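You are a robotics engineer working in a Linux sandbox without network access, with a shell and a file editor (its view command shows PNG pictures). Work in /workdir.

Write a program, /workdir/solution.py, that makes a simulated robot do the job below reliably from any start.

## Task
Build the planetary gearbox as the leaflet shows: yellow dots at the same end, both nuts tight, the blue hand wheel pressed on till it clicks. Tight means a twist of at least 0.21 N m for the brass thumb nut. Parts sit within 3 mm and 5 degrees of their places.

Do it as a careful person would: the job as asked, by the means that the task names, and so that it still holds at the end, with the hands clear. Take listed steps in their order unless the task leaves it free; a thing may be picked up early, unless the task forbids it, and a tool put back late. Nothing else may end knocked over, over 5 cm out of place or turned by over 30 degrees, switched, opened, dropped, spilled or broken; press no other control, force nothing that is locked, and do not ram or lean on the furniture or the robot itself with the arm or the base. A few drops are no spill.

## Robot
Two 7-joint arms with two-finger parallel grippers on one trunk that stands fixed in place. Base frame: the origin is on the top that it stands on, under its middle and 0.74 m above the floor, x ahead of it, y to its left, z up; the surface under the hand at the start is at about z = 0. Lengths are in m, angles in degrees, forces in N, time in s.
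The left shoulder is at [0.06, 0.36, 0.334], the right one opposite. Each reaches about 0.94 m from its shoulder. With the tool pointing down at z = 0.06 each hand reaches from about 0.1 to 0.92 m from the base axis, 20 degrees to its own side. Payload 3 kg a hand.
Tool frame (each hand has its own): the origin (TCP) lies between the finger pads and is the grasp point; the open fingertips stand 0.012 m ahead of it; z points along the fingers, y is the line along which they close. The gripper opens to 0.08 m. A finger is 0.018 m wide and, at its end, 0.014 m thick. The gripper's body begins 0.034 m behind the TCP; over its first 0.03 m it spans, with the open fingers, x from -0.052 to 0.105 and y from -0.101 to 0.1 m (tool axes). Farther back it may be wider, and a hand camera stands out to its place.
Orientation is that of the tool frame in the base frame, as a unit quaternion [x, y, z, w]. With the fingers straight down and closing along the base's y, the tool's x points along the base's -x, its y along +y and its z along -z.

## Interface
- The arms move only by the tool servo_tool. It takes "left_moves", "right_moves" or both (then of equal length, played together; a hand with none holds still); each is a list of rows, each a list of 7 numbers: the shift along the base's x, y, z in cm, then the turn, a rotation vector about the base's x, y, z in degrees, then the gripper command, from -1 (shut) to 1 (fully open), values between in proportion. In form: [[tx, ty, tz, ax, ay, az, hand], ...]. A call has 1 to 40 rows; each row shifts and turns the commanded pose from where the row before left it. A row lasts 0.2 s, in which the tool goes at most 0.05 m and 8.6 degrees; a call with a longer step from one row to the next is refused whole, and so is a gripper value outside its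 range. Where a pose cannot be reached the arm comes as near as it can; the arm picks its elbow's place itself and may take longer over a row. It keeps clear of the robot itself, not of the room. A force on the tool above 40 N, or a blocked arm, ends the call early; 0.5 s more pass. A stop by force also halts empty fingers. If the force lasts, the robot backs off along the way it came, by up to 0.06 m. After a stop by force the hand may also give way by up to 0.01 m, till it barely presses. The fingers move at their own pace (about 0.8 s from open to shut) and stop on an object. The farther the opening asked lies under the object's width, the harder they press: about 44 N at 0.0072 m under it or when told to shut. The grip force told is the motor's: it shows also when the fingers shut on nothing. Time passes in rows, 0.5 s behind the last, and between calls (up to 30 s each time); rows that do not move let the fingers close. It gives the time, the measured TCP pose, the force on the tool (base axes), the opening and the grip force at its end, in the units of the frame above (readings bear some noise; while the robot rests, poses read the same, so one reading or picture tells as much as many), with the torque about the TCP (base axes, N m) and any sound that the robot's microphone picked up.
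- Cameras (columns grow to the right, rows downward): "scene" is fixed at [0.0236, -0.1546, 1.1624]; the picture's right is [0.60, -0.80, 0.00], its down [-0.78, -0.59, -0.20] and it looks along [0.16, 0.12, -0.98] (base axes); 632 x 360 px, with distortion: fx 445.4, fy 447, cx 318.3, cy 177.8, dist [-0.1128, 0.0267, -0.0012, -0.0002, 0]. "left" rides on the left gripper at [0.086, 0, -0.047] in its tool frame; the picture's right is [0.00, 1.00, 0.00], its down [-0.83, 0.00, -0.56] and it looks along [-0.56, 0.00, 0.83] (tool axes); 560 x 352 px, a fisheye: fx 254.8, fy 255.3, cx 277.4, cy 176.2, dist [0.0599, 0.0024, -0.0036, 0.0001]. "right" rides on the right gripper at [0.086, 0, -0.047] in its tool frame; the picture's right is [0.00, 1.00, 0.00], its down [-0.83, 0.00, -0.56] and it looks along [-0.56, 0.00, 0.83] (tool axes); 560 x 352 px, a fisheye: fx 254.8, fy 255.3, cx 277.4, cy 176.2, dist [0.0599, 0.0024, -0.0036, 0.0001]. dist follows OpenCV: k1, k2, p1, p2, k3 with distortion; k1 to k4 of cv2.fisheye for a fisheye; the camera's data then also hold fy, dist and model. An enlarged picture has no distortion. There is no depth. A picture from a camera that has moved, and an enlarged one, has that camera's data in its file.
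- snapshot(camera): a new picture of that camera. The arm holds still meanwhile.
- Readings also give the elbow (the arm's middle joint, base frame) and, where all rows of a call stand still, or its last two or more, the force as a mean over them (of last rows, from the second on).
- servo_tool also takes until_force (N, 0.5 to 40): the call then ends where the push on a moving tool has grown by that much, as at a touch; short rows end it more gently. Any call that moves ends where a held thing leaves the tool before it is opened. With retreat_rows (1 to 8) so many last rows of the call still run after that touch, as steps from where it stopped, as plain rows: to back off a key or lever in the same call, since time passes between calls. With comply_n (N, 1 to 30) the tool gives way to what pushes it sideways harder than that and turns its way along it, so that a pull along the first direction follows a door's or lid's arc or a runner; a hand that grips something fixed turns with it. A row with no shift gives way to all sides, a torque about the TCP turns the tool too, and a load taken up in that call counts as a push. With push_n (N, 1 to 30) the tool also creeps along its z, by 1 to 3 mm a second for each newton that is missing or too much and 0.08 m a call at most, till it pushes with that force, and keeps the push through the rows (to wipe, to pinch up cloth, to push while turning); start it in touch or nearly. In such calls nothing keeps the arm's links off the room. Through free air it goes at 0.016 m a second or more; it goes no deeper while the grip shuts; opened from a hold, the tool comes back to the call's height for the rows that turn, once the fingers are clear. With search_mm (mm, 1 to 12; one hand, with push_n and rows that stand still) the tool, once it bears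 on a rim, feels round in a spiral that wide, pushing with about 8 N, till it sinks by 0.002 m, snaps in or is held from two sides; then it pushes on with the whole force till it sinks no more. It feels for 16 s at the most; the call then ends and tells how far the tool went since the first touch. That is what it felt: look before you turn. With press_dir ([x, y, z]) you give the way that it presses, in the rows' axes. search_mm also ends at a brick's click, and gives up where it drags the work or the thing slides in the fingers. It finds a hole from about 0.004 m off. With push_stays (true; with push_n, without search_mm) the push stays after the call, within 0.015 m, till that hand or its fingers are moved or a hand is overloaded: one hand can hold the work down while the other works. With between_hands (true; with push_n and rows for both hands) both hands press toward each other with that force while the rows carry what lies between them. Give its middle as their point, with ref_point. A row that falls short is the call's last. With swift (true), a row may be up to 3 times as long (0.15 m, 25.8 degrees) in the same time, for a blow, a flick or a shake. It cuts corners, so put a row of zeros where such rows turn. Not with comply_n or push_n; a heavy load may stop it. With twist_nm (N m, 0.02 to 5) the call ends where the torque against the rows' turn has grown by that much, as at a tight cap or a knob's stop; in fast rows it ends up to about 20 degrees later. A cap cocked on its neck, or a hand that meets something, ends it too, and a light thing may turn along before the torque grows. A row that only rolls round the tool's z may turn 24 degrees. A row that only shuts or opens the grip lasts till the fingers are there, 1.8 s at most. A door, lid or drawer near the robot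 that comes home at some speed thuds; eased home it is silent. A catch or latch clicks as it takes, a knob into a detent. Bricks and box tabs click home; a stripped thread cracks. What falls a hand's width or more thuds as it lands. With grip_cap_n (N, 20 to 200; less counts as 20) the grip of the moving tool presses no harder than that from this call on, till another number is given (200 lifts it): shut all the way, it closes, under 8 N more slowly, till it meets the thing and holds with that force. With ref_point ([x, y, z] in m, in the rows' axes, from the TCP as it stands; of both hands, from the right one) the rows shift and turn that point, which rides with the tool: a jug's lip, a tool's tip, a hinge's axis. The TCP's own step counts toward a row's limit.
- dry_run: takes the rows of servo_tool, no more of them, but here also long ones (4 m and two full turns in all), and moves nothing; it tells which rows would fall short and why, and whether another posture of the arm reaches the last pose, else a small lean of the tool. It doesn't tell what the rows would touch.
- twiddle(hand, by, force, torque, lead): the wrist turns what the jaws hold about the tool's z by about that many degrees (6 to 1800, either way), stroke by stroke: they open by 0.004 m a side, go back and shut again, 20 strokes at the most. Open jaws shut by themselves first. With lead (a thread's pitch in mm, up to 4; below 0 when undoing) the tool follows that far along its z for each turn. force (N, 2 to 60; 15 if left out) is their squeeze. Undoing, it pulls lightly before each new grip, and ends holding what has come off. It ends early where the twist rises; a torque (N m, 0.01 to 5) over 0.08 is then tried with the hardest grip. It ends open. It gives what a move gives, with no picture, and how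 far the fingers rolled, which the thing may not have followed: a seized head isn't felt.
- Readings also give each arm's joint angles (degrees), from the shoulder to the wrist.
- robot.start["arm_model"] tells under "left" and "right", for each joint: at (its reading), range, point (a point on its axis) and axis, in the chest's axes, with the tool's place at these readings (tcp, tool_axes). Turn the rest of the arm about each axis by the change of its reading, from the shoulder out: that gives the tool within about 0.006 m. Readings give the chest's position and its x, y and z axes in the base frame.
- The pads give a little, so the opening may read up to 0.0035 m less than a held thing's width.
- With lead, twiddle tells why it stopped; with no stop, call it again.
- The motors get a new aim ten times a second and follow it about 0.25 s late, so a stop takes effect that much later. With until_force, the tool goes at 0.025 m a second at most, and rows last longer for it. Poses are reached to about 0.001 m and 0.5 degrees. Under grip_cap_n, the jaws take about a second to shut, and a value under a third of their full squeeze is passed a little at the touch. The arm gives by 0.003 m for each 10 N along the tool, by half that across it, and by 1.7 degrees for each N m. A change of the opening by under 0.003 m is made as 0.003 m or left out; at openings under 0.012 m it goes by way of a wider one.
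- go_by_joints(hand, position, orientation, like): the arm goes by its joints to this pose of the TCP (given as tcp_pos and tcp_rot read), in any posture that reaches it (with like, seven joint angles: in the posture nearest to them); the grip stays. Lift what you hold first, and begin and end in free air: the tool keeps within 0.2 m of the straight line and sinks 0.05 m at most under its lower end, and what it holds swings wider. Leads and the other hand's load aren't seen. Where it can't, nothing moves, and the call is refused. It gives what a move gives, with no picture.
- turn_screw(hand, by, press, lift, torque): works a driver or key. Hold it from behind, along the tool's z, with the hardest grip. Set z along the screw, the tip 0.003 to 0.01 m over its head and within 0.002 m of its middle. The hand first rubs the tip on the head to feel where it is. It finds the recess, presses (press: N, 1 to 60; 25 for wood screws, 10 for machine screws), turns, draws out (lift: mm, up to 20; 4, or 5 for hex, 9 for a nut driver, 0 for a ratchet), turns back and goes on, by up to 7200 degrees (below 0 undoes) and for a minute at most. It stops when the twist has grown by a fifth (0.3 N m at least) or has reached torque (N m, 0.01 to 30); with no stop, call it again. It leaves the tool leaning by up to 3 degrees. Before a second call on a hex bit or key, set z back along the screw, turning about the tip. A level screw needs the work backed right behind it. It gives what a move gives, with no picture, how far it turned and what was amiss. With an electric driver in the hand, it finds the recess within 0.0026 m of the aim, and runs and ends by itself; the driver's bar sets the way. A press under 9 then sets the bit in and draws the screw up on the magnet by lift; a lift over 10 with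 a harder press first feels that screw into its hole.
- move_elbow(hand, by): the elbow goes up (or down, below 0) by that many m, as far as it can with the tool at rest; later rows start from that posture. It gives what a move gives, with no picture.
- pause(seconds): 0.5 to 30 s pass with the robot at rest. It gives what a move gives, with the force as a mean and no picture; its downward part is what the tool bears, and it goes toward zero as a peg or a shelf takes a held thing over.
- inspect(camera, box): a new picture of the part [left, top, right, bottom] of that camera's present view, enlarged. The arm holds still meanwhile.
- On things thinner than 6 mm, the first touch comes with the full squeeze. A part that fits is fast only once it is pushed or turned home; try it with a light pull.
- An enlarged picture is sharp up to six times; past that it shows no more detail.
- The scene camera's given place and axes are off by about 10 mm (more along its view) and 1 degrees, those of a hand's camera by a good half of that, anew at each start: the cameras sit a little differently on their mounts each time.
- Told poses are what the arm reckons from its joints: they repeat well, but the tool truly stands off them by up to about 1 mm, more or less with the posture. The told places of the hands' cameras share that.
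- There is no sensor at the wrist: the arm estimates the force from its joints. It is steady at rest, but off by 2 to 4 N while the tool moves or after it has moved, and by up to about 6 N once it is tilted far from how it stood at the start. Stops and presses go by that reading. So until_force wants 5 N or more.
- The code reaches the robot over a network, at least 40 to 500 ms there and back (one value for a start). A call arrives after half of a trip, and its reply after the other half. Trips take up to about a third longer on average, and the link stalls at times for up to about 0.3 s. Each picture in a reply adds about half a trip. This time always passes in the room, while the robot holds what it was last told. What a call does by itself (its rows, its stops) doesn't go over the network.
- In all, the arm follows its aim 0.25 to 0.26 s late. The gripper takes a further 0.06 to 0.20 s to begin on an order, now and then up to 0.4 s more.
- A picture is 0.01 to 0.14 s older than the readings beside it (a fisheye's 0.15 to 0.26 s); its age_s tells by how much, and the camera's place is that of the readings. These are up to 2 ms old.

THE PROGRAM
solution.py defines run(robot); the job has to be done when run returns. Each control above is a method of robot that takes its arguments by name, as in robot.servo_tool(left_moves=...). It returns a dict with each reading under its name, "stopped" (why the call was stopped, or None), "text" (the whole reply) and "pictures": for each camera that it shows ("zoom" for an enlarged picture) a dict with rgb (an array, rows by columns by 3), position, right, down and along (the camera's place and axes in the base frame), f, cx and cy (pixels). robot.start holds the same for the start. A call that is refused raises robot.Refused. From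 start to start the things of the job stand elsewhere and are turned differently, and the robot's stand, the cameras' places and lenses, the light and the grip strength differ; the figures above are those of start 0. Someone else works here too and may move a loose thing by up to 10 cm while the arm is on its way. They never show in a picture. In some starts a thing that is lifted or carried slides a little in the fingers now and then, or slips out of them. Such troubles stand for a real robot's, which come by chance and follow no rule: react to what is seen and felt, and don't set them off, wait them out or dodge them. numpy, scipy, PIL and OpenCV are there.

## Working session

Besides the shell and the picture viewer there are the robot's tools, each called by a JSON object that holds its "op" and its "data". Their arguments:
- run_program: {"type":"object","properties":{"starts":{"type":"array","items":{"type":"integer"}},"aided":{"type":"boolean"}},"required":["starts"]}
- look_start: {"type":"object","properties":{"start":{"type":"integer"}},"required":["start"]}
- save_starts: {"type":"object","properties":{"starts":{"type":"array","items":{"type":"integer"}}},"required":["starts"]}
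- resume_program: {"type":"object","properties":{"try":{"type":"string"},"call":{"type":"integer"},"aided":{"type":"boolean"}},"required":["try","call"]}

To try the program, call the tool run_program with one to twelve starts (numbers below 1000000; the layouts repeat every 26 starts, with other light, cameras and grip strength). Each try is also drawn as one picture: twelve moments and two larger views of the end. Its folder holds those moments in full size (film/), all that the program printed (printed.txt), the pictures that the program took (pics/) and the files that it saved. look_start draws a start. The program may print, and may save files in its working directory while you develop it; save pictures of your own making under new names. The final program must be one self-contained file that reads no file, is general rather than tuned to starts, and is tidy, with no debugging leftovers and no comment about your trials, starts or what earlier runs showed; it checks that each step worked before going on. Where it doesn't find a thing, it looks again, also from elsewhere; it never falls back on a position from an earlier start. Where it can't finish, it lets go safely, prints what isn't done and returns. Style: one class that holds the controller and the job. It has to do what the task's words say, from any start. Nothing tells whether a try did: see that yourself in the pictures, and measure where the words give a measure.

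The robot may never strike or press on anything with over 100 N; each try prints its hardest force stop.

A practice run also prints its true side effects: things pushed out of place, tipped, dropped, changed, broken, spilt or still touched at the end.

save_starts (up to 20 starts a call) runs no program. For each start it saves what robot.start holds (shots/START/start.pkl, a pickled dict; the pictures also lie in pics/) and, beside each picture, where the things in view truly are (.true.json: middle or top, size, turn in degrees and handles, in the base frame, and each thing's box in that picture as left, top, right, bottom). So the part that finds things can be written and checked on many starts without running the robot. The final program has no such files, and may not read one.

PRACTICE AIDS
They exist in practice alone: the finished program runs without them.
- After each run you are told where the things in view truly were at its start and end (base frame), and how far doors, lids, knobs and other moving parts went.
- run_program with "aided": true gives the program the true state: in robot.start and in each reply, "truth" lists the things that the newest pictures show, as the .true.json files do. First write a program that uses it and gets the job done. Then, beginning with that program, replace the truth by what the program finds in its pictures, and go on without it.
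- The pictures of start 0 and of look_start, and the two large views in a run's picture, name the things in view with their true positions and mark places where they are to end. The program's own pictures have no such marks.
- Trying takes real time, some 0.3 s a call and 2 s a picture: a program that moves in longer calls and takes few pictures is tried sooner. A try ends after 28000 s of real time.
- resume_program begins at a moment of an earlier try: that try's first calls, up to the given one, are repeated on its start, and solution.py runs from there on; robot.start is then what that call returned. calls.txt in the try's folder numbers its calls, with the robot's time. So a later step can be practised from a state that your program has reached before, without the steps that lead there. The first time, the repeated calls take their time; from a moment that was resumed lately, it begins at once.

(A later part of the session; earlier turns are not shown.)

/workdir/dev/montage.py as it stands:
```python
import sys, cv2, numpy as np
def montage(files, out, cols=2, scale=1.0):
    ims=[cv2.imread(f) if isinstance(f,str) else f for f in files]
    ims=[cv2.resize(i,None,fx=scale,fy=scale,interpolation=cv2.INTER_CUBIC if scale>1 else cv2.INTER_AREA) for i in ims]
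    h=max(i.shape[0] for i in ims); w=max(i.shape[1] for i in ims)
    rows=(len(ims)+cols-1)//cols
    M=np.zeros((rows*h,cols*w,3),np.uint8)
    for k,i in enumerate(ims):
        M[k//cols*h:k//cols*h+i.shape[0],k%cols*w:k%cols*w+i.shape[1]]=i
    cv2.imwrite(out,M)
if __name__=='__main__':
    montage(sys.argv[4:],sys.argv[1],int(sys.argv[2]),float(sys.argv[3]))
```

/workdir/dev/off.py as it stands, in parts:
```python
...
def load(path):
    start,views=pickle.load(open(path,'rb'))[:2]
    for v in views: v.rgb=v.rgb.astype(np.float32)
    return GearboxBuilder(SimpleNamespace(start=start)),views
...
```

{"op": "run_program", "data": {"starts": [41,69,57,58,59,62,66,68,73], "aided": true}}

```text
start 41: the program ran to its end; ended at 1128 s after 632 calls; force stops 0; side effects: none; picture: runs/046_start41/film.png
truly, at the start (base frame, m): gearbox base middle [0.278, -0.155, 0.049], turned 0.0 degrees; sun gear middle [0.175, 0.034, 0.01], turned 81.0 degrees; planet gear middle [0.119, -0.041, 0.01], turned 155.0 degrees; planet gear middle [0.216, 0.134, 0.01], turned 134.0 degrees; planet gear middle [0.194, 0.234, 0.01], turned -41.0 degrees; planet gear middle [0.232, 0.034, 0.01], turned 156.0 degrees; planet gear middle [0.295, 0.055, 0.01], turned 67.0 degrees; planet gear middle [0.364, 0.24, 0.01], turned 116.0 degrees; lower ring gear middle [0.412, 0.068, 0.032], turned -139.0 degrees; upper ring gear middle [0.455, -0.566, 0.027], turned 111.0 degrees; pin bridge middle [0.435, -0.104, 0.013], turned -87.0 degrees; bearing bridge middle [0.43, -0.36, 0.004], turned -86.0 degrees; spacer sleeve middle [0.32, -0.395, 0.013], turned -10.0 degrees; spacer sleeve middle [0.156, -0.3, 0.013], turned -14.0 degrees; ball bearing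 middle [0.259, -0.307, 0.006], turned -117.0 degrees; brass thumb nut middle [0.34, -0.345, 0.008], turned -44.0 degrees
truly, at the end (base frame, m): gearbox base middle [0.278, -0.154, 0.049], turned 0.0 degrees; planet gear middle [0.305, -0.153, 0.056], turned 169.0 degrees; planet gear middle [0.265, -0.13, 0.056], turned 144.0 degrees; planet gear middle [0.305, -0.154, 0.024], turned -158.0 degrees; planet gear middle [0.265, -0.13, 0.024], turned 59.0 degrees; planet gear middle [0.264, -0.176, 0.056], turned 72.0 degrees; lower ring gear middle [0.278, -0.153, 0.046], turned -151.0 degrees; upper ring gear middle [0.278, -0.153, 0.073], turned 171.0 degrees; pin bridge middle [0.282, -0.153, 0.052], turned 0.0 degrees; bearing bridge middle [0.282, -0.153, 0.076], turned 0.0 degrees; spacer sleeve middle [0.348, -0.154, 0.026], turned 11.0 degrees; spacer sleeve middle [0.216, -0.154, 0.026], turned 72.0 degrees; spacer sleeve middle [0.216, -0.154, 0.059], turned 35.0 degrees; spacer sleeve middle [0.349, -0.154, 0.059], turned -83.0 degrees; ball bearing middle [0.278, -0.153, 0.08], turned -119.0 degrees; brass thumb nut middle [0.348, -0.154, 0.087], turned -82.0 degrees
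The gearbox is built: both nuts are tight and the hand wheel has clicked.

start 69: the program ran to its end; ended at 961 s after 591 calls; force stops 0; side effects: none; picture: runs/046_start69/film.png
truly, at the start (base frame, m): gearbox base middle [0.274, -0.099, 0.049], turned -97.0 degrees; sun gear middle [0.241, 0.11, 0.01], turned -51.0 degrees; planet gear middle [0.094, -0.005, 0.01], turned 42.0 degrees; planet gear middle [0.114, 0.196, 0.01], turned -77.0 degrees; planet gear middle [0.194, 0.22, 0.01], turned -92.0 degrees; planet gear middle [0.303, 0.122, 0.01], turned 102.0 degrees; planet gear middle [0.289, 0.193, 0.01], turned -131.0 degrees; planet gear middle [0.256, 0.316, 0.01], turned 80.0 degrees; lower ring gear middle [0.431, 0.245, 0.032], turned 149.0 degrees; upper ring gear middle [0.542, -0.43, 0.027], turned -99.0 degrees; pin bridge middle [0.423, 0.031, 0.013], turned -96.0 degrees; bearing bridge middle [0.418, -0.173, 0.004], turned 81.0 degrees; spacer sleeve middle [0.151, -0.037, 0.013], turned 82.0 degrees; spacer sleeve middle [0.255, -0.426, 0.013], turned -31.0 degrees; spacer sleeve middle [0.209, -0.275, 0.013], turned -99.0 degrees; spacer sleeve middle [0.358, -0.314, 0.013], turned 43.0 degrees
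truly, at the end (base frame, m): gearbox base middle [0.273, -0.099, 0.049], turned -98.0 degrees; sun gear middle [0.273, -0.099, 0.024], turned -95.0 degrees; planet gear middle [0.252, -0.082, 0.056], turned 64.0 degrees; planet gear middle [0.298, -0.089, 0.056], turned -56.0 degrees; planet gear middle [0.269, -0.125, 0.056], turned -33.0 degrees; planet gear middle [0.269, -0.125, 0.024], turned -97.0 degrees; planet gear middle [0.298, -0.088, 0.024], turned -121.0 degrees; planet gear middle [0.252, -0.082, 0.024], turned 69.0 degrees; lower ring gear middle [0.273, -0.098, 0.046], turned 117.0 degrees; upper ring gear middle [0.273, -0.098, 0.073], turned -49.0 degrees; pin bridge middle [0.272, -0.103, 0.052], turned -98.0 degrees; bearing bridge middle [0.273, -0.102, 0.076], turned -98.0 degrees; spacer sleeve middle [0.282, -0.037, 0.026], turned 46.0 degrees; ball bearing middle [0.273, -0.098, 0.08], turned 124.0 degrees; brass thumb nut middle [0.263, -0.168, 0.087], turned 118.0 degrees; brass thumb nut middle [0.281, -0.037, 0.087], turned -62.0 degrees
The gearbox is built: both nuts are tight and the hand wheel has clicked.

start 57: the program ran to its end; ended at 771 s after 518 calls; force stops 0; side effects: none; picture: runs/046_start57/film.png
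truly, at the start (base frame, m): gearbox base middle [0.305, -0.19, 0.049], turned -90.0 degrees; sun gear middle [0.167, -0.147, 0.01], turned -127.0 degrees; planet gear middle [0.184, -0.015, 0.01], turned -49.0 degrees; planet gear middle [0.164, 0.044, 0.01], turned 89.0 degrees; planet gear middle [0.118, 0.183, 0.01], turned 60.0 degrees; planet gear middle [0.29, 0.028, 0.01], turned -169.0 degrees; planet gear middle [0.252, -0.037, 0.01], turned -162.0 degrees; planet gear middle [0.285, 0.103, 0.01], turned -134.0 degrees; lower ring gear middle [0.439, 0.086, 0.032], turned 46.0 degrees; upper ring gear middle [0.464, -0.497, 0.027], turned -16.0 degrees; pin bridge middle [0.426, -0.103, 0.013], turned -87.0 degrees; bearing bridge middle [0.43, -0.318, 0.004], turned -89.0 degrees; spacer sleeve middle [0.137, -0.249, 0.013], turned -9.0 degrees; spacer sleeve middle [0.317, -0.327, 0.013], turned 85.0 degrees; spacer sleeve middle [0.15, -0.458, 0.013], turned 36.0 degrees; ball bearing middle [0.202, -0.209, 0.006], turned 128.0 degrees
truly, at the end (base frame, m): gearbox base middle [0.305, -0.19, 0.049], turned -90.0 degrees; planet gear middle [0.329, -0.176, 0.024], turned 60.0 degrees; planet gear middle [0.305, -0.217, 0.056], turned -176.0 degrees; planet gear middle [0.282, -0.176, 0.056], turned 112.0 degrees; planet gear middle [0.282, -0.177, 0.024], turned -179.0 degrees; planet gear middle [0.305, -0.216, 0.024], turned 156.0 degrees; planet gear middle [0.329, -0.177, 0.056], turned -176.0 degrees; lower ring gear middle [0.306, -0.19, 0.046], turned 15.0 degrees; upper ring gear middle [0.305, -0.19, 0.073], turned 25.0 degrees; pin bridge middle [0.306, -0.194, 0.052], turned -90.0 degrees; bearing bridge middle [0.43, -0.318, 0.004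], turned -89.0 degrees; spacer sleeve middle [0.135, -0.176, 0.009], turned -31.0 degrees; spacer sleeve middle [0.305, -0.259, 0.026], turned 86.0 degrees; spacer sleeve middle [0.305, -0.26, 0.059], turned 162.0 degrees; ball bearing middle [0.202, -0.209, 0.006], turned 128.0 degrees; brass thumb nut middle [0.248, -0.394, 0.008], turned -39.0 degrees
Stopped, because a spacer sleeve was not found. Not done: spacer sleeve, bearing bridge, ball bearing, thumb nut, thumb nut, hand wheel.

start 58: the program ran to its end; ended at 1224 s after 626 calls; force stops 0; side effects: none; picture: runs/046_start58/film.png
truly, at the start (base frame, m): gearbox base middle [0.27, 0.003, 0.049], turned -89.0 degrees; sun gear middle [0.226, 0.149, 0.01], turned 71.0 degrees; planet gear middle [0.167, 0.055, 0.01], turned -7.0 degrees; planet gear middle [0.208, 0.341, 0.01], turned -7.0 degrees; planet gear middle [0.278, 0.459, 0.01], turned -110.0 degrees; planet gear middle [0.301, 0.209, 0.01], turned 128.0 degrees; planet gear middle [0.217, 0.279, 0.01], turned -159.0 degrees; planet gear middle [0.365, 0.336, 0.01], turned -139.0 degrees; lower ring gear middle [0.469, 0.32, 0.032], turned -179.0 degrees; upper ring gear middle [0.384, -0.394, 0.027], turned 30.0 degrees; pin bridge middle [0.421, 0.142, 0.013], turned -99.0 degrees; bearing bridge middle [0.445, -0.129, 0.004], turned -91.0 degrees; spacer sleeve middle [0.33, -0.136, 0.013], turned 118.0 degrees; spacer sleeve middle [0.122, 0.053, 0.013], turned -15.0 degrees; spacer sleeve middle [0.149, -0.263, 0.013], turned 36.0 degrees; spacer sleeve middle [0.292, -0.118, 0.013], turned 92.0 degrees
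truly, at the end (base frame, m): gearbox base middle [0.27, 0.003, 0.049], turned -90.0 degrees; sun gear middle [0.27, 0.003, 0.024], turned 78.0 degrees; planet gear middle [0.271, -0.024, 0.056], turned -28.0 degrees; planet gear middle [0.293, 0.017, 0.056], turned 20.0 degrees; planet gear middle [0.246, 0.016, 0.056], turned 164.0 degrees; planet gear middle [0.27, -0.024, 0.024], turned 112.0 degrees; planet gear middle [0.293, 0.016, 0.024], turned 136.0 degrees; planet gear middle [0.247, 0.016, 0.024], turned -129.0 degrees; lower ring gear middle [0.27, 0.003, 0.046], turned 136.0 degrees; upper ring gear middle [0.27, 0.003, 0.073], turned 70.0 degrees; pin bridge middle [0.27, -0.001, 0.052], turned -89.0 degrees; bearing bridge middle [0.27, -0.002, 0.076], turned -90.0 degrees; spacer sleeve middle [0.269, 0.064, 0.026], turned 148.0 degrees; spacer sleeve middle [0.271, -0.068, 0.059], turned -83.0 degrees; spacer sleeve middle [0.271, -0.068, 0.026], turned 93.0 degrees; ball bearing middle [0.27, 0.003, 0.08], turned 88.0 degrees
The gearbox is built: both nuts are tight and the hand wheel has clicked.

start 59: the program ran to its end; ended at 541 s after 302 calls; force stops 0; side effects: none; picture: runs/046_start59/film.png
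truly, at the start (base frame, m): gearbox base middle [0.184, 0.027, 0.049], turned 20.0 degrees; sun gear middle [0.211, 0.169, 0.01], turned 49.0 degrees; planet gear middle [0.047, 0.228, 0.01], turned 99.0 degrees; planet gear middle [0.157, 0.256, 0.01], turned 23.0 degrees; planet gear middle [0.28, 0.444, 0.01], turned 132.0 degrees; planet gear middle [0.356, 0.256, 0.01], turned -164.0 degrees; planet gear middle [0.245, 0.257, 0.01], turned -175.0 degrees; planet gear middle [0.364, 0.341, 0.01], turned -167.0 degrees; lower ring gear middle [0.495, 0.286, 0.032], turned 110.0 degrees; upper ring gear middle [0.435, -0.337, 0.027], turned -46.0 degrees; pin bridge middle [0.387, 0.08, 0.013], turned 175.0 degrees; bearing bridge middle [0.449, -0.158, 0.004], turned -118.0 degrees; spacer sleeve middle [0.081, -0.088, 0.013], turned -162.0 degrees; spacer sleeve middle [0.207, -0.29, 0.013], turned 55.0 degrees; spacer sleeve middle [0.302, -0.308, 0.013], turned 56.0 degrees; spacer sleeve middle [0.08, -0.179, 0.013], turned -4.0 degrees
truly, at the end (base frame, m): gearbox base middle [0.184, 0.027, 0.049], turned 20.0 degrees; sun gear middle [0.184, 0.027, 0.024], turned 116.0 degrees; planet gear middle [0.047, 0.228, 0.01], turned 99.0 degrees; planet gear middle [0.157, 0.256, 0.01], turned 23.0 degrees; planet gear middle [0.28, 0.444, 0.01], turned 132.0 degrees; planet gear middle [0.164, 0.045, 0.024], turned -131.0 degrees; planet gear middle [0.209, 0.036, 0.024], turned -154.0 degrees; planet gear middle [0.179, 0.001, 0.024], turned 157.0 degrees; lower ring gear middle [0.184, 0.027, 0.046], turned -43.0 degrees; upper ring gear middle [0.435, -0.337, 0.027], turned -46.0 degrees; pin bridge middle [0.26, 0.056, 0.038], turned 50.0 degrees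; bearing bridge middle [0.449, -0.158, 0.004], turned -118.0 degrees; spacer sleeve middle [0.126, 0.006, 0.027], turned -132.0 degrees; spacer sleeve middle [0.207, -0.29, 0.013], turned 55.0 degrees; spacer sleeve middle [0.08, -0.179, 0.013], turned -4.0 degrees; ball bearing middle [0.352, -0.11, 0.006], turned -95.0 degrees
Stopped, because a pin bridge was not found. Not done: pin bridge, planet gear, planet gear, planet gear, upper ring gear, spacer sleeve, spacer sleeve, bearing bridge, ball bearing, thumb nut, thumb nut, hand wheel.

start 62: the program ran to its end; ended at 1313 s after 692 calls; force stops 0; side effects: none; picture: runs/046_start62/film.png
truly, at the start (base frame, m): gearbox base middle [0.304, -0.011, 0.049], turned 108.0 degrees; sun gear middle [0.257, 0.148, 0.01], turned 30.0 degrees; planet gear middle [0.17, 0.231, 0.01], turned 105.0 degrees; planet gear middle [0.25, 0.209, 0.01], turned -93.0 degrees; planet gear middle [0.239, 0.349, 0.01], turned -175.0 degrees; planet gear middle [0.375, 0.282, 0.01], turned 176.0 degrees; planet gear middle [0.321, 0.231, 0.01], turned -178.0 degrees; planet gear middle [0.177, 0.325, 0.01], turned -7.0 degrees; lower ring gear middle [0.473, 0.337, 0.032], turned -179.0 degrees; upper ring gear middle [0.424, -0.33, 0.027], turned 60.0 degrees; pin bridge middle [0.443, 0.094, 0.013], turned -97.0 degrees; bearing bridge middle [0.445, -0.109, 0.004], turned -83.0 degrees; spacer sleeve middle [0.172, 0.122, 0.013], turned -145.0 degrees; spacer sleeve middle [0.24, -0.366, 0.013], turned -86.0 degrees; spacer sleeve middle [0.373, -0.147, 0.013], turned 112.0 degrees; ball bearing middle [0.166, -0.111, 0.006], turned -178.0 degrees
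truly, at the end (base frame, m): gearbox base middle [0.304, -0.011, 0.049], turned 108.0 degrees; sun gear middle [0.303, -0.011, 0.024], turned 136.0 degrees; planet gear middle [0.33, -0.017, 0.024], turned -9.0 degrees; planet gear middle [0.295, 0.014, 0.024], turned -58.0 degrees; planet gear middle [0.285, -0.031, 0.056], turned 85.0 degrees; planet gear middle [0.296, 0.014, 0.056], turned -180.0 degrees; planet gear middle [0.286, -0.031, 0.024], turned 137.0 degrees; planet gear middle [0.33, -0.017, 0.056], turned -11.0 degrees; lower ring gear middle [0.304, -0.011, 0.046], turned 135.0 degrees; upper ring gear middle [0.304, -0.011, 0.073], turned 108.0 degrees; pin bridge middle [0.302, -0.008, 0.052], turned 107.0 degrees; bearing bridge middle [0.302, -0.008, 0.076], turned 108.0 degrees; spacer sleeve middle [0.323, -0.07, 0.026], turned 174.0 degrees; spacer sleeve middle [0.322, -0.07, 0.059], turned -19.0 degrees; spacer sleeve middle [0.283, 0.055, 0.026], turned 118.0 degrees; ball bearing middle [0.304, -0.011, 0.08], turned -128.0 degrees
The gearbox is built: both nuts are tight and the hand wheel has clicked.

start 66: the program ran to its end; ended at 1062 s after 634 calls; force stops 0; side effects: none; picture: runs/046_start66/film.png
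truly, at the start (base frame, m): gearbox base middle [0.313, -0.119, 0.049], turned -87.0 degrees; sun gear middle [0.207, 0.033, 0.01], turned 25.0 degrees; planet gear middle [0.115, 0.001, 0.01], turned 151.0 degrees; planet gear middle [0.199, 0.194, 0.01], turned 98.0 degrees; planet gear middle [0.09, 0.212, 0.01], turned -140.0 degrees; planet gear middle [0.34, 0.132, 0.01], turned 153.0 degrees; planet gear middle [0.163, 0.14, 0.01], turned 81.0 degrees; planet gear middle [0.207, 0.335, 0.01], turned -56.0 degrees; lower ring gear middle [0.363, 0.231, 0.032], turned -97.0 degrees; upper ring gear middle [0.396, -0.44, 0.027], turned 168.0 degrees; pin bridge middle [0.434, 0.032, 0.013], turned -87.0 degrees; bearing bridge middle [0.436, -0.166, 0.004], turned -103.0 degrees; spacer sleeve middle [0.186, -0.099, 0.013], turned -158.0 degrees; spacer sleeve middle [0.602, -0.373, 0.013], turned -10.0 degrees; spacer sleeve middle [0.212, -0.264, 0.013], turned 93.0 degrees; spacer sleeve middle [0.175, -0.223, 0.013], turned 173.0 degrees
truly, at the end (base frame, m): gearbox base middle [0.313, -0.118, 0.049], turned -87.0 degrees; planet gear middle [0.289, -0.106, 0.024], turned 105.0 degrees; planet gear middle [0.314, -0.146, 0.056], turned 174.0 degrees; planet gear middle [0.335, -0.104, 0.056], turned -66.0 degrees; planet gear middle [0.314, -0.145, 0.024], turned 55.0 degrees; planet gear middle [0.335, -0.104, 0.024], turned 32.0 degrees; planet gear middle [0.289, -0.107, 0.056], turned -42.0 degrees; lower ring gear middle [0.313, -0.119, 0.046], turned -113.0 degrees; upper ring gear middle [0.313, -0.119, 0.073], turned -97.0 degrees; pin bridge middle [0.313, -0.123, 0.052], turned -87.0 degrees; bearing bridge middle [0.313, -0.123,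 0.076], turned -87.0 degrees; spacer sleeve middle [0.316, -0.189, 0.026], turned -139.0 degrees; spacer sleeve middle [0.316, -0.189, 0.059], turned 122.0 degrees; ball bearing middle [0.313, -0.119, 0.08], turned 53.0 degrees; brass thumb nut middle [0.316, -0.188, 0.087], turned 48.0 degrees; brass thumb nut middle [0.31, -0.057, 0.087], turned -89.0 degrees
The gearbox is built: both nuts are tight and the hand wheel has clicked.

start 68: the program ran to its end; ended at 1114 s after 628 calls; force stops 1, the hardest at 40 N; side effects: none; picture: runs/046_start68/film.png
truly, at the start (base frame, m): gearbox base middle [0.26, -0.072, 0.049], turned -2.0 degrees; sun gear middle [0.343, 0.097, 0.01], turned 122.0 degrees; planet gear middle [0.157, 0.077, 0.01], turned -165.0 degrees; planet gear middle [0.161, 0.207, 0.01], turned -139.0 degrees; planet gear middle [0.061, 0.187, 0.01], turned 48.0 degrees; planet gear middle [0.279, 0.039, 0.01], turned -108.0 degrees; planet gear middle [0.249, 0.13, 0.01], turned 99.0 degrees; planet gear middle [0.269, 0.3, 0.01], turned -87.0 degrees; lower ring gear middle [0.425, 0.219, 0.032], turned 80.0 degrees; upper ring gear middle [0.439, -0.483, 0.027], turned -22.0 degrees; pin bridge middle [0.438, 0.011, 0.013], turned -93.0 degrees; bearing bridge middle [0.406, -0.296, 0.004], turned -86.0 degrees; spacer sleeve middle [0.219, -0.18, 0.013], turned 29.0 degrees; spacer sleeve middle [0.438, -0.143, 0.013], turned 86.0 degrees; spacer sleeve middle [0.227, -0.342, 0.013], turned -53.0 degrees; spacer sleeve middle [0.287, -0.161, 0.013], turned -161.0 degrees
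truly, at the end (base frame, m): gearbox base middle [0.261, -0.072, 0.049], turned -2.0 degrees; sun gear middle [0.261, -0.072, 0.024], turned 131.0 degrees; planet gear middle [0.287, -0.072, 0.056], turned 117.0 degrees; planet gear middle [0.246, -0.095, 0.056], turned 154.0 degrees; planet gear middle [0.287, -0.073, 0.024], turned -132.0 degrees; planet gear middle [0.247, -0.095, 0.024], turned 158.0 degrees; planet gear middle [0.247, -0.049, 0.056], turned -72.0 degrees; lower ring gear middle [0.261, -0.072, 0.046], turned 64.0 degrees; upper ring gear middle [0.261, -0.073, 0.073], turned 17.0 degrees; pin bridge middle [0.264, -0.072, 0.052], turned -2.0 degrees; bearing bridge middle [0.265, -0.073, 0.076], turned -2.0 degrees; spacer sleeve middle [0.199, -0.07, 0.026], turned 38.0 degrees; spacer sleeve middle [0.331, -0.075, 0.059], turned 105.0 degrees; spacer sleeve middle [0.199, -0.07, 0.059], turned -84.0 degrees; spacer sleeve middle [0.331, -0.074, 0.026], turned -153.0 degrees; ball bearing middle [0.261, -0.073, 0.08], turned -151.0 degrees
The gearbox is built: both nuts are tight and the hand wheel has clicked.

start 73: the program ran to its end; ended at 1236 s after 713 calls; force stops 2, the hardest at 40 N; side effects: none; picture: runs/046_start73/film.png
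truly, at the start (base frame, m): gearbox base middle [0.245, -0.136, 0.049], turned 90.0 degrees; sun gear middle [0.304, 0.124, 0.01], turned 90.0 degrees; planet gear middle [0.11, 0.027, 0.01], turned -99.0 degrees; planet gear middle [0.135, 0.135, 0.01], turned -21.0 degrees; planet gear middle [0.128, 0.229, 0.01], turned 78.0 degrees; planet gear middle [0.226, 0.12, 0.01], turned 165.0 degrees; planet gear middle [0.311, 0.198, 0.01], turned -126.0 degrees; planet gear middle [0.22, 0.261, 0.01], turned -139.0 degrees; lower ring gear middle [0.451, 0.205, 0.032], turned -55.0 degrees; upper ring gear middle [0.46, -0.475, 0.027], turned 99.0 degrees; pin bridge middle [0.411, 0.02, 0.013], turned -87.0 degrees; bearing bridge middle [0.411, -0.236, 0.004], turned -89.0 degrees; spacer sleeve middle [0.361, -0.14, 0.013], turned 10.0 degrees; spacer sleeve middle [0.067, -0.046, 0.013], turned -62.0 degrees; spacer sleeve middle [0.245, -0.378, 0.013], turned -115.0 degrees; spacer sleeve middle [0.277, -0.328, 0.013], turned -4.0 degrees
truly, at the end (base frame, m): gearbox base middle [0.246, -0.135, 0.049], turned 88.0 degrees; sun gear middle [0.246, -0.135, 0.024], turned 37.0 degrees; planet gear middle [0.269, -0.149, 0.056], turned -158.0 degrees; planet gear middle [0.222, -0.147, 0.056], turned -158.0 degrees; planet gear middle [0.269, -0.149, 0.024], turned -85.0 degrees; planet gear middle [0.246, -0.108, 0.056], turned -86.0 degrees; lower ring gear middle [0.245, -0.135, 0.046], turned -144.0 degrees; upper ring gear middle [0.245, -0.134, 0.073], turned 129.0 degrees; pin bridge middle [0.246, -0.13, 0.052], turned 88.0 degrees; bearing bridge middle [0.246, -0.13, 0.076], turned 88.0 degrees; spacer sleeve middle [0.247, -0.064, 0.026],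 turned 4.0 degrees; spacer sleeve middle [0.243, -0.197, 0.059], turned -102.0 degrees; ball bearing middle [0.245, -0.135, 0.08], turned -14.0 degrees; brass thumb nut middle [0.248, -0.065, 0.087], turned 22.0 degrees; brass thumb nut middle [0.244, -0.197, 0.087], turned -11.0 degrees; hand wheel middle [0.245, -0.134, 0.097], turned 79.0 degrees
The gearbox is built: both nuts are tight and the hand wheel has clicked.
```

```bash
cd /workdir; grep -E "LOST|stop:|aside|searched|TRUTH|SOUND" runs/046_start*/log.txt | grep -vE "as was asked|amount asked|snap|it sank" | sed 's/runs.046_//; s/.log.txt//' | cut -c1-190
```

```text
start41:[18 25s 22r]   TRUTH new spacer sleeve [ 121. -475.   13.] [0.018, 0.017, 0.025] tcp [ 522.7 -187.8  282.2]
start41:[18 25s 22r]   TRUTH new spacer sleeve [  68. -544.   13.] [0.018, 0.017, 0.025] tcp [ 522.7 -187.8  282.2]
start41:[149 248s 261r]   TRUTH new lower ring gear [358.  39.  32.] [0.096, 0.097, 0.064] tcp [411.9  69.1  87.7]
start41:[150 250s 262r]   TRUTH new lower ring gear [347.  34.  32.] [0.096, 0.097, 0.064] tcp [412.4  69.   57.3]
start41:[216 359s 384r]   TRUTH new spacer sleeve [370. -30.  13.] [0.018, 0.017, 0.025] tcp [373.  -24.4  29.6]
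start41:[356 600s 671r]   TRUTH new spacer sleeve [400. -60.  13.] [0.018, 0.017, 0.025] tcp [399.  -56.8  30.7]
start41:[626 1117s 2217r] searched [-0.03 -0.12  1.78  0.06 -0.51 -0.12] [-0.9, 1.5, -0.7] [-0.19, -0.26, 0.11] 38.0
start57:[15 18s 22r]   TRUTH new spacer sleeve [  92. -181.   13.] [0.018, 0.017, 0.025] tcp [411.8 360.2 790.8]
start57:[80 135s 153r] searched [-0.03  1.12 -0.16  0.24  2.03  0.15] [0.4, 0.5, -0.6] [-0.04, -0.08, 0.03] 13.5
start57:[197 290s 339r]   stop: stopped (left hand): the held thing left the tool; the commanded pose is now the measured one
start57:[197 290s 339r]   TRUTH new spacer sleeve [ 133. -180.   10.] [0.018, 0.017, 0.025] tcp [ 161.1 -160.5  104.8]
start57:[197 293s 339r] LOST 0.0
start57:[417 619s 715r]   TRUTH new spacer sleeve [429. -89.  13.] [0.018, 0.017, 0.025] tcp [425.8 -84.6  30.1]
start58:[78 158s 162r]   TRUTH new planet gear [132.  11.  10.] [0.033, 0.033, 0.019] tcp [166.4  55.1 103.4]
start59:[237 418s 466r]   stop: stopped (left hand): the held thing left the tool; the commanded pose is now the measured one
start59:[237 418s 466r]   SOUND heard thud
start59:[237 418s 466r]   TRUTH new pin bridge [260.  56.  38.] [0.155, 0.063, 0.026] tcp [248.7  28.4 162.6]
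start59:[237 420s 466r] LOST 0.01
start62:[149 289s 278r]   stop: stopped in row 5 (left hand): the held thing left the tool; the commanded pose is now the measu
start62:[149 290s 278r] LOST 0.0
start62:[329 605s 609r]   TRUTH new planet gear [ 370. -150.   35.] [0.033, 0.033, 0.019] tcp [ 374.6 -155.4   51.2]
start62:[330 608s 612r]   TRUTH new planet gear [ 370. -150.   10.] [0.033, 0.033, 0.019] tcp [ 374.9 -155.3   26. ]
start66:[120 201s 207r]   TRUTH new planet gear [163. 140.  31.] [0.033, 0.033, 0.019] tcp [163.8 139.7  48.1]
start68:[77 144s 153r] searched [-0.41  1.32 -0.08  0.17  1.01 -0.06] [-0.9, 0.6, 2.5] [0.11, -0.05, -0.09] 13.7
start68:[149 255s 276r]   TRUTH new lower ring gear [425. 167.  32.] [0.096, 0.097, 0.064] tcp [424.2 217.9  87. ]
start68:[205 343s 392r]   stop: stopped in row 5 (left hand): the force on the tool passed its limit at 40 N (the readings are 
start68:[205 349s 392r] searched [ 0.11  0.88 23.2   0.14 -2.6   0.1 ] [0.1, 0.5, -0.5] [0.04, -0.09, 0.08] 16.8
start68:[620 1103s 2135r] searched [-0.28 -0.37  2.15 -0.17 -0.23  0.17] [1.1, 0.5, 2.6] [0.15, -0.06, -0.17] 38.2
start69:[277 428s 482r]   TRUTH new planet gear [399. -31.  35.] [0.033, 0.033, 0.019] tcp [403.  -24.3  50.6]
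start69:[278 430s 485r]   TRUTH new planet gear [399. -31.  10.] [0.033, 0.033, 0.019] tcp [403.2 -23.9  25.6]
start73:[77 141s 153r] searched [ 0.66 -0.87 -0.48  0.    0.46  0.14] [-0.5, 0.8, 3.3] [-0.09, 0.05, -0.01] 14.1
start73:[202 338s 418r]   stop: stopped in row 5 (left hand): the force on the tool passed its limit at 40 N (the readings are 
start73:[202 353s 418r] searched [ 2.49  1.93 22.58  0.42 -0.15  0.32] [-1.2, 2.9, 3.3] [-0.4, -0.29, -0.09] 16.5
start73:[212 364s 433r]   TRUTH new spacer sleeve [ 225. -300.   13.] [0.018, 0.017, 0.025] tcp [ 277.4 -328.4   58.6]
start73:[244 413s 479r]   stop: stopped in row 5 (left hand): the force on the tool passed its limit at 40 N (the readings are 
start73:[244 418s 479r] searched [-0.03 -0.02 22.86 -0.1  -0.05  0.01] [2.0, -0.4, 3.5] [0.0, 0.16, 0.04] 17.1
start73:[403 696s 835r]   TRUTH new spacer sleeve [371. -90.  13.] [0.018, 0.017, 0.025] tcp [373.  -92.5  30.9]
start73:[707 1227s 2302r] searched [-0.23 -0.57  1.86  0.01 -0.43 -0.13] [-1.7, 0.6, 2.7] [-0.07, -0.27, -0.03] 38.0
```

```bash
cd /workdir; grep -B4 -A3 "held thing left" runs/046_start5[79]/log.txt runs/046_start62/log.txt | sed 's/runs.046_//; s/.log.txt//' | cut -c1-150; sed -n 193,199p runs/046_start57/calls.txt; sed -n 233,238p runs/046_start59/calls.txt; cat > dev/t3.py <<'E'
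from off import *
import os
ims=[]
for r,n0 in (('046_start57',197),('046_start59',237)):
    fs=[f for f in sorted(glob.glob(f'/workdir/runs/{r}/view*.pkl')) if int(f[-7:-4])>n0][:2]
    for f in fs:
        d=pickle.load(open(f,'rb')); ims.append(cv2.resize(cv2.convertScaleAbs(d['rgb'][...,::-1],alpha=1.2),(560,560)))
cv2.imwrite('/tmp/a.png',np.vstack([np.hstack(ims[:2]),np.hstack(ims[2:])]))
E
cd dev; python3 t3.py
```

```text
start57-[191 284s 331r] close spacer sleeve [1.27 1.5  0.11] 0.99
start57-[194 287s 333r] at grip [-0.57 -0.11 -0.02] None
start57-[195 288s 334r] gripped 16.5 45.2 [-2.5, -1.7, -0.7]
start57-[196 290s 337r] station 2.71 22.0 [ 36.  15.  25. 132.  16.  30. -83.]
start57:[197 290s 339r]   stop: stopped (left hand): the held thing left the tool; the commanded pose is now the measured one
start57-[197 290s 339r]   TRUTH new spacer sleeve [ 133. -180.   10.] [0.018, 0.017, 0.025] tcp [ 161.1 -160.5  104.8]
start57-[197 293s 339r] LOST 0.0
start57-[247 373s 417r] PLAN spacer sleeve left 9.12 False [ 136.1  -250.12] [ 37.  36.  44. 126.   8.  10. -67.]
--
start59-[229 404s 450r] close pin bridge [ 0.14 -0.19 -0.08] 0.86
start59-[232 409s 453r] at grip [-0.14 -0.16 -0.1 ] None
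start59-[233 410s 455r] gripped 62.7 28.1 [0.4, -0.7, 0.0]
start59-[234 412s 457r] station 2.49 0.0 [-37.  47.  95. 158. -67.  53. -95.]
start59:[237 418s 466r]   stop: stopped (left hand): the held thing left the tool; the commanded pose is now the measured one
start59-[237 418s 466r]   SOUND heard thud
start59-[237 418s 466r]   TRUTH new pin bridge [260.  56.  38.] [0.155, 0.063, 0.026] tcp [248.7  28.4 162.6]
start59-[237 420s 466r] LOST 0.01
--
start62-[140 273s 267r] PLAN lower ring gear left 1.16 False [474.14 336.79] [-19.  -0.  22. 154.   0.  27. -37.]
start62-[144 282s 273r] close lower ring gear [-0.28  0.65  0.49] 0.9
start62-[147 287s 275r] at grip [ 0.23 -0.04 -0.4 ] None
start62-[148 289s 276r] gripped 7.2 26.7 [0.9, -1.2, -2.8]
start62:[149 289s 278r]   stop: stopped in row 5 (left hand): the held thing left the tool; the commanded pose is now the measu
start62-[149 290s 278r] LOST 0.0
start62-[154 298s 284r] PLAN lower ring gear left 1.19 False [470.11 334.08] [-20.  -1.  24. 154.   1.  26. -27.]
start62-[157 304s 289r] close lower ring gear [-0.28  0.12  0.56] 0.89
193 285.3 s servo_tool
194 287.1 s servo_tool
195 288.4 s servo_tool
196 290.2 s servo_tool
197 292.6 s go_by_joints
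198 294.4 s servo_tool
199 295.6 s servo_tool
233 410.5 s servo_tool
234 412.3 s servo_tool
235 415.4 s go_by_joints
236 417.6 s go_by_joints
237 419.6 s go_by_joints
238 421.8 s servo_tool
```

View /tmp/a.png

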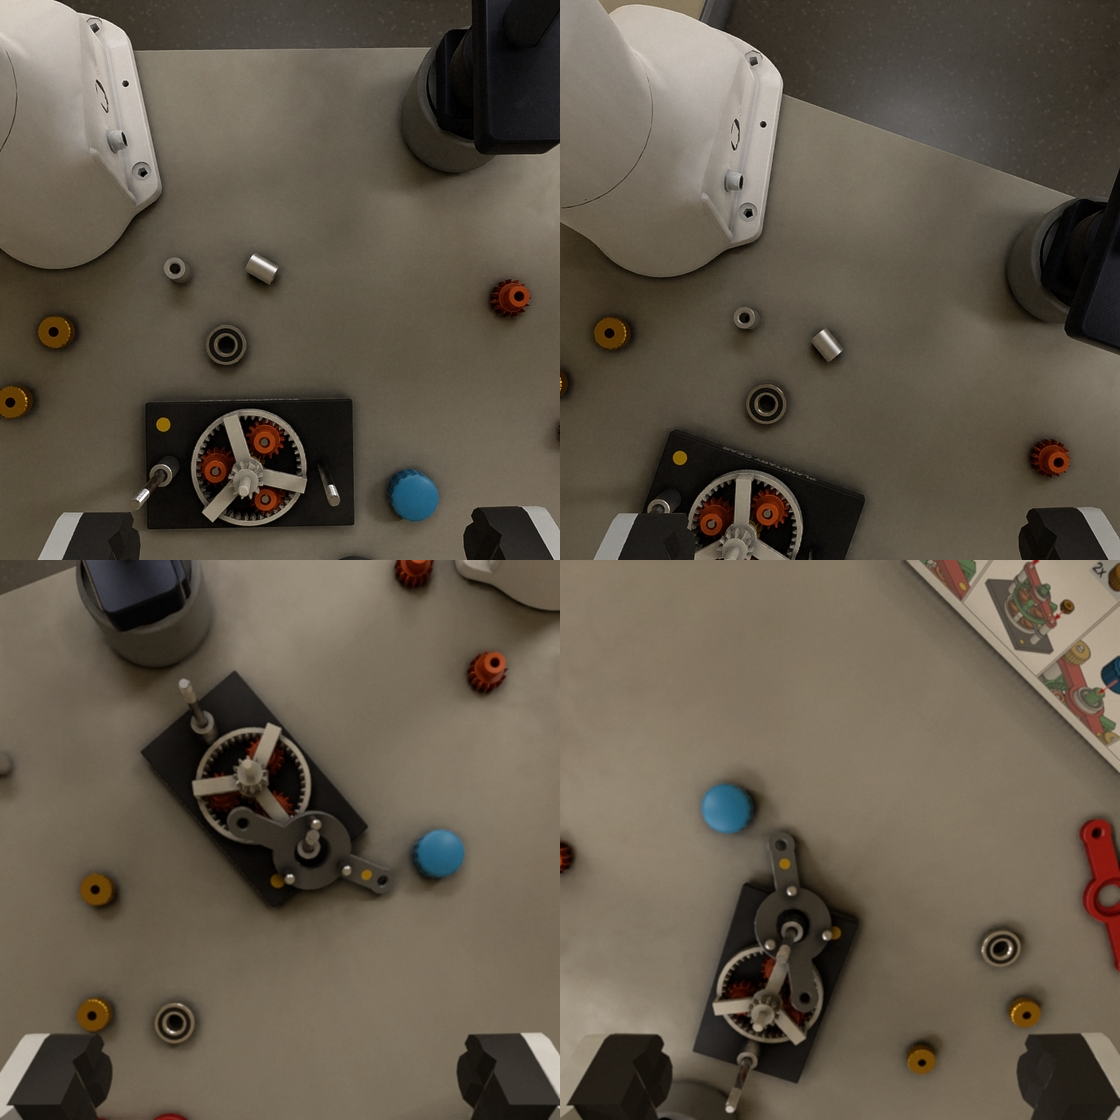

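```bash
cd /workdir; python3 - <<'E'
import glob,re,numpy as np
num=lambda s:[float(x) for x in re.findall(r'-?\d+\.\d*',s)]
for r in sorted(glob.glob('runs/039_start*')+glob.glob('runs/043_start*')+glob.glob('runs/046_start*')):
    kind=None; ev=[]; cur=None; n=0
    for l in open(r+'/log.txt'):
        if '] ' not in l: continue
        t=l.split('] ',1)[1]
        if t.startswith('PLAN'): kind=t.split()[1]+t.split()[2][:1]
        if t.startswith('gripped'): n+=1; g=num(t)[1]
        if t.startswith('in hand'):
            v=num(t.split('[',1)[1])
            if t.startswith('in hand 0 '): cur=[v]; ev.append((kind,n,cur))
            else: cur.append(v)
        if t.startswith('LOST'): ev.append((kind,n,None))
    out=[]
    for k,n_,c in ev:
        if c is None: out.append(f'{n_}:{k}:LOST')
        else:
            b=max(c,key=lambda v:v[-1])
            if b[2]<-1.2: out.append(f'{n_}:{k}:{-b[2]:.1f}')
    print(r[5:],n,'grips',g,*out)
E
```

```text
039_start1 19 grips 25.2
039_start4 22 grips 33.6 5:lowerr:4.4 6:lowerr:4.8 14:planetg:2.4
039_start5 14 grips 31.6
039_start6 18 grips 44.7
039_start7 4 grips 41.1
039_start9 20 grips 32.9 7:spacers:5.8
043_start15 15 grips 41.4
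043_start17 16 grips 40.6
043_start18 23 grips 28.4 14:spacers:LOST
043_start20 20 grips 38.9
043_start23 22 grips 23.2 13:upperr:5.9
043_start25 21 grips 29.1 2:planetg:LOST
043_start3 21 grips 30.9
043_start4 22 grips 34.0 2:planetg:2.7 20:thumbn:1.9
043_start8 21 grips 44.1 17:ballb:LOST
046_start41 23 grips 38.2
046_start57 15 grips 45.1 7:spacers:LOST
046_start58 20 grips 31.2
046_start59 8 grips 28.1 8:pinb:LOST
046_start62 23 grips 26.4 5:lowerr:LOST 6:lowerr:1.2 7:lowerr:6.9
046_start66 20 grips 31.4 3:planetg:2.9
046_start68 21 grips 25.5
046_start69 20 grips 38.1
046_start73 21 grips 27.8
```

```bash
cd /workdir; grep -B4 -A2 "LOST" runs/043_start25/log.txt runs/043_start8/log.txt | sed 's/runs.043_//; s/.log.txt//' | cut -c1-170; for s in 68 73; do grep -B6 -A9 "passed its limit" runs/046_start$s/log.txt | cut -c1-130; echo; done
```

```text
start25-[83 140s 182r] close planet gear [0.39 0.28 0.05] 0.54
start25-[86 144s 184r] at grip [ 0.02  0.09 -0.2 ] None
start25-[87 145s 185r] gripped 16.6 29.1 [0.4, 0.8, 1.3]
start25-[88 145s 187r]   stop: stopped in row 5 (left hand): the held thing left the tool; the commanded pose is now the measu
start25:[88 146s 187r] LOST 0.0
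start25-[93 153s 195r] PLAN planet gear left 2.69 False [275.59 106.6 ] [ 47.  -5.   3. 168.   1.  16.  69.]
start25-[96 157s 199r] close planet gear [-0.45  0.18  0.05] 0.59
--
start8-[408 679s 795r] close ball bearing [-0.05  0.51  0.12] 0.74
start8-[411 683s 797r] at grip [-0.18 -0.    0.14] None
start8-[412 685s 798r] gripped 33.0 44.2 [1.5, 1.8, 3.7]
start8-[413 685s 799r]   stop: stopped in row 4 (right hand): the held thing left the tool; the commanded pose is now the meas
start8:[413 686s 799r] LOST 0.0
start8-[418 693s 804r] PLAN ball bearing right 10.03 False [ 638.29 -513.12] [ -46.   31.   27.  119.   31.   32. -109.]
start8-[421 701s 808r] close ball bearing [-0.43  0.31  0.36] 0.75
[198 337s 370r]   true load [ -0.46  -0.65 -12.4 ] [18. 17. 25.] {'yaw': -153.0, 'tilt': 0, 'foot_top_z': [0.125, 0.15]}
[199 337s 372r] in hand 0 [ 0.04 -0.28  0.31 -0.57  0.07 -0.  ] 0.84
[200 337s 374r] base [-0.07 -0.39  0.06  0.01  0.01  0.05] 0.8
[202 340s 376r] above [ 0.31 -0.72 89.1   0.18  0.08 -0.06] [-2.2, 1.7, 2.1] [-0.07, -0.35, -0.04] 16.8
[203 341s 378r] down [-0.09 -0.52 84.4   0.18  0.08 -0.06] [-1.4, 1.3, 1.6] [0.01, -0.18, -0.07] 16.8
[204 343s 381r] down [ 0.31 -0.22 83.2   0.1   0.16 -0.06] [-1.7, 3.3, 5.4] [0.06, -0.3, -0.06] 16.8
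[205 343s 392r]   stop: stopped in row 5 (left hand): the force on the tool passed its limit at 40 N (the readings are 
[205 349s 392r] searched [ 0.11  0.88 23.2   0.14 -2.6   0.1 ] [0.1, 0.5, -0.5] [0.04, -0.09, 0.08] 16.8
[208 352s 399r] seated [ 0.    0.57 -1.56 -0.17  0.31 -0.  ] 0.76
[208 352s 399r] saved s6 399
[208 352s 401r] PLAN spacer sleeve left 3.37 False [ 219.61 -179.23] [ 66.  23.   7. 125.  -5.  33. -53.]
[211 358s 405r] close spacer sleeve [-0.23 -0.07  0.16] 0.98
[214 362s 408r] at grip [0.12 0.3  0.1 ] None
[215 364s 409r] gripped 17.2 25.7 [-3.5, 3.4, 1.7]
[216 365s 411r] station 2.99 24.0 [ 60.   2.  12. 146.  -1.  31. -49.]
[218 368s 415r]   true load [  0.11   0.39 -12.8 ] [18. 17. 25.] {'yaw': 37.0, 'tilt': 1, 'foot_top_z': [0.125, 0.15]}

[195 333s 376r]   true load [  0.01   0.55 -12.9 ] [18. 17. 25.] {'yaw': 0.0, 'tilt': 0, 'foot_top_z': [0.125, 0.15]}
[196 333s 377r] in hand 0 [-0.06 -0.11  0.28 -0.73  0.51  0.  ] 0.96
[197 333s 379r] base [-0.92  0.13 -0.95 -0.    0.01 -0.04] 0.93
[199 335s 381r] above [ 0.09  0.33 89.28  0.09 -0.06 -0.05] [0.4, 0.3, 3.9] [-0.07, -0.09, -0.07] 16.7
[200 337s 382r] down [ 0.09  0.03 86.28  0.09 -0.06 -0.05] [1.4, 0.8, 5.2] [-0.05, 0.09, 0.0] 16.7
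[201 338s 384r] down [ 0.09  0.03 85.68  0.09 -0.06 -0.05] [0.7, 1.2, 4.4] [-0.04, 0.17, -0.08] 16.7
[202 338s 418r]   stop: stopped in row 5 (left hand): the force on the tool passed its limit at 40 N (the readings are 
[202 353s 418r] searched [ 2.49  1.93 22.58  0.42 -0.15  0.32] [-1.2, 2.9, 3.3] [-0.4, -0.29, -0.09] 16.5
[205 356s 426r] seated [-0.07  0.03  0.44  0.04 -0.29  0.  ] 0.34
[205 356s 426r] saved s6 426
[205 356s 427r] PLAN spacer sleeve left 3.7 False [ 277.2  -326.83] [ 38.  58.  48.  81. -46.  61.  55.]
[210 364s 432r] close spacer sleeve [-0.14 -1.41  0.14] 1.0
[212 364s 433r]   TRUTH new spacer sleeve [ 225. -300.   13.] [0.018, 0.017, 0.025] tcp [ 277.4 -328.4   58.6]
[213 368s 434r] at grip [ 0.43  0.24 -0.2 ] None
[214 369s 435r] gripped 0.0 21.9 [1.5, -0.3, 4.7]
[216 372s 438r] PLAN spacer sleeve left 3.58 False [ 277.07 -328.24] [ 38.  59.  48.  81. -46.  61.  55.]
--
[237 407s 467r]   true load [ -0.     0.12 -12.7 ] [18. 17. 25.] {'yaw': 28.0, 'tilt': 1, 'foot_top_z': [0.125, 0.151]}
[238 407s 468r] in hand 0 [-0.3  -0.01  0.26  0.21  0.6   0.  ] 0.97
[239 407s 469r] base [ 2.17 -0.69 -0.23  0.04 -0.06 -1.32] 0.97
[241 410s 471r] above [-0.53  0.38 89.46 -0.1  -0.05 -0.09] [-0.9, 0.5, 1.6] [-0.03, -0.16, 0.03] 17.1
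[242 411s 472r] down [-0.03  0.08 85.66 -0.1  -0.05 -0.09] [0.5, 0.1, 5.3] [0.0, -0.04, 0.21] 17.1
[243 413s 474r] down [-0.23  0.08 84.76 -0.1  -0.05 -0.09] [0.1, 1.1, 4.5] [-0.19, -0.05, 0.06] 17.1
[244 413s 479r]   stop: stopped in row 5 (left hand): the force on the tool passed its limit at 40 N (the readings are 
[244 418s 479r] searched [-0.03 -0.02 22.86 -0.1  -0.05  0.01] [2.0, -0.4, 3.5] [0.0, 0.16, 0.04] 17.1
[247 421s 482r] seated [ 0.24 -0.38  0.1   0.2   0.27  0.  ] 0.93
[247 421s 482r] saved s7 482
[247 421s 483r] PLAN pin bridge left 2.13 False [411.03  24.44] [ 44.  15.   0. 140.  -0.  24.  87.]
[250 428s 488r] close pin bridge [-0.2  -1.08 -0.07] 0.95
[253 431s 490r] at grip [0.57 0.04 0.3 ] None
[254 433s 492r] gripped 62.7 27.9 [-2.6, 0.7, 2.9]
[255 435s 493r] station 1.57 0.0 [ 66.  15.   4. 132.  -2.  34. -71.]
[258 441s 500r]   true load [  2.71  -3.01 -12.5 ] [155.  63.  26.] {'yaw': 88.0, 'tilt': 0, 'foot_top_z': [0.125, 0.152]}
```

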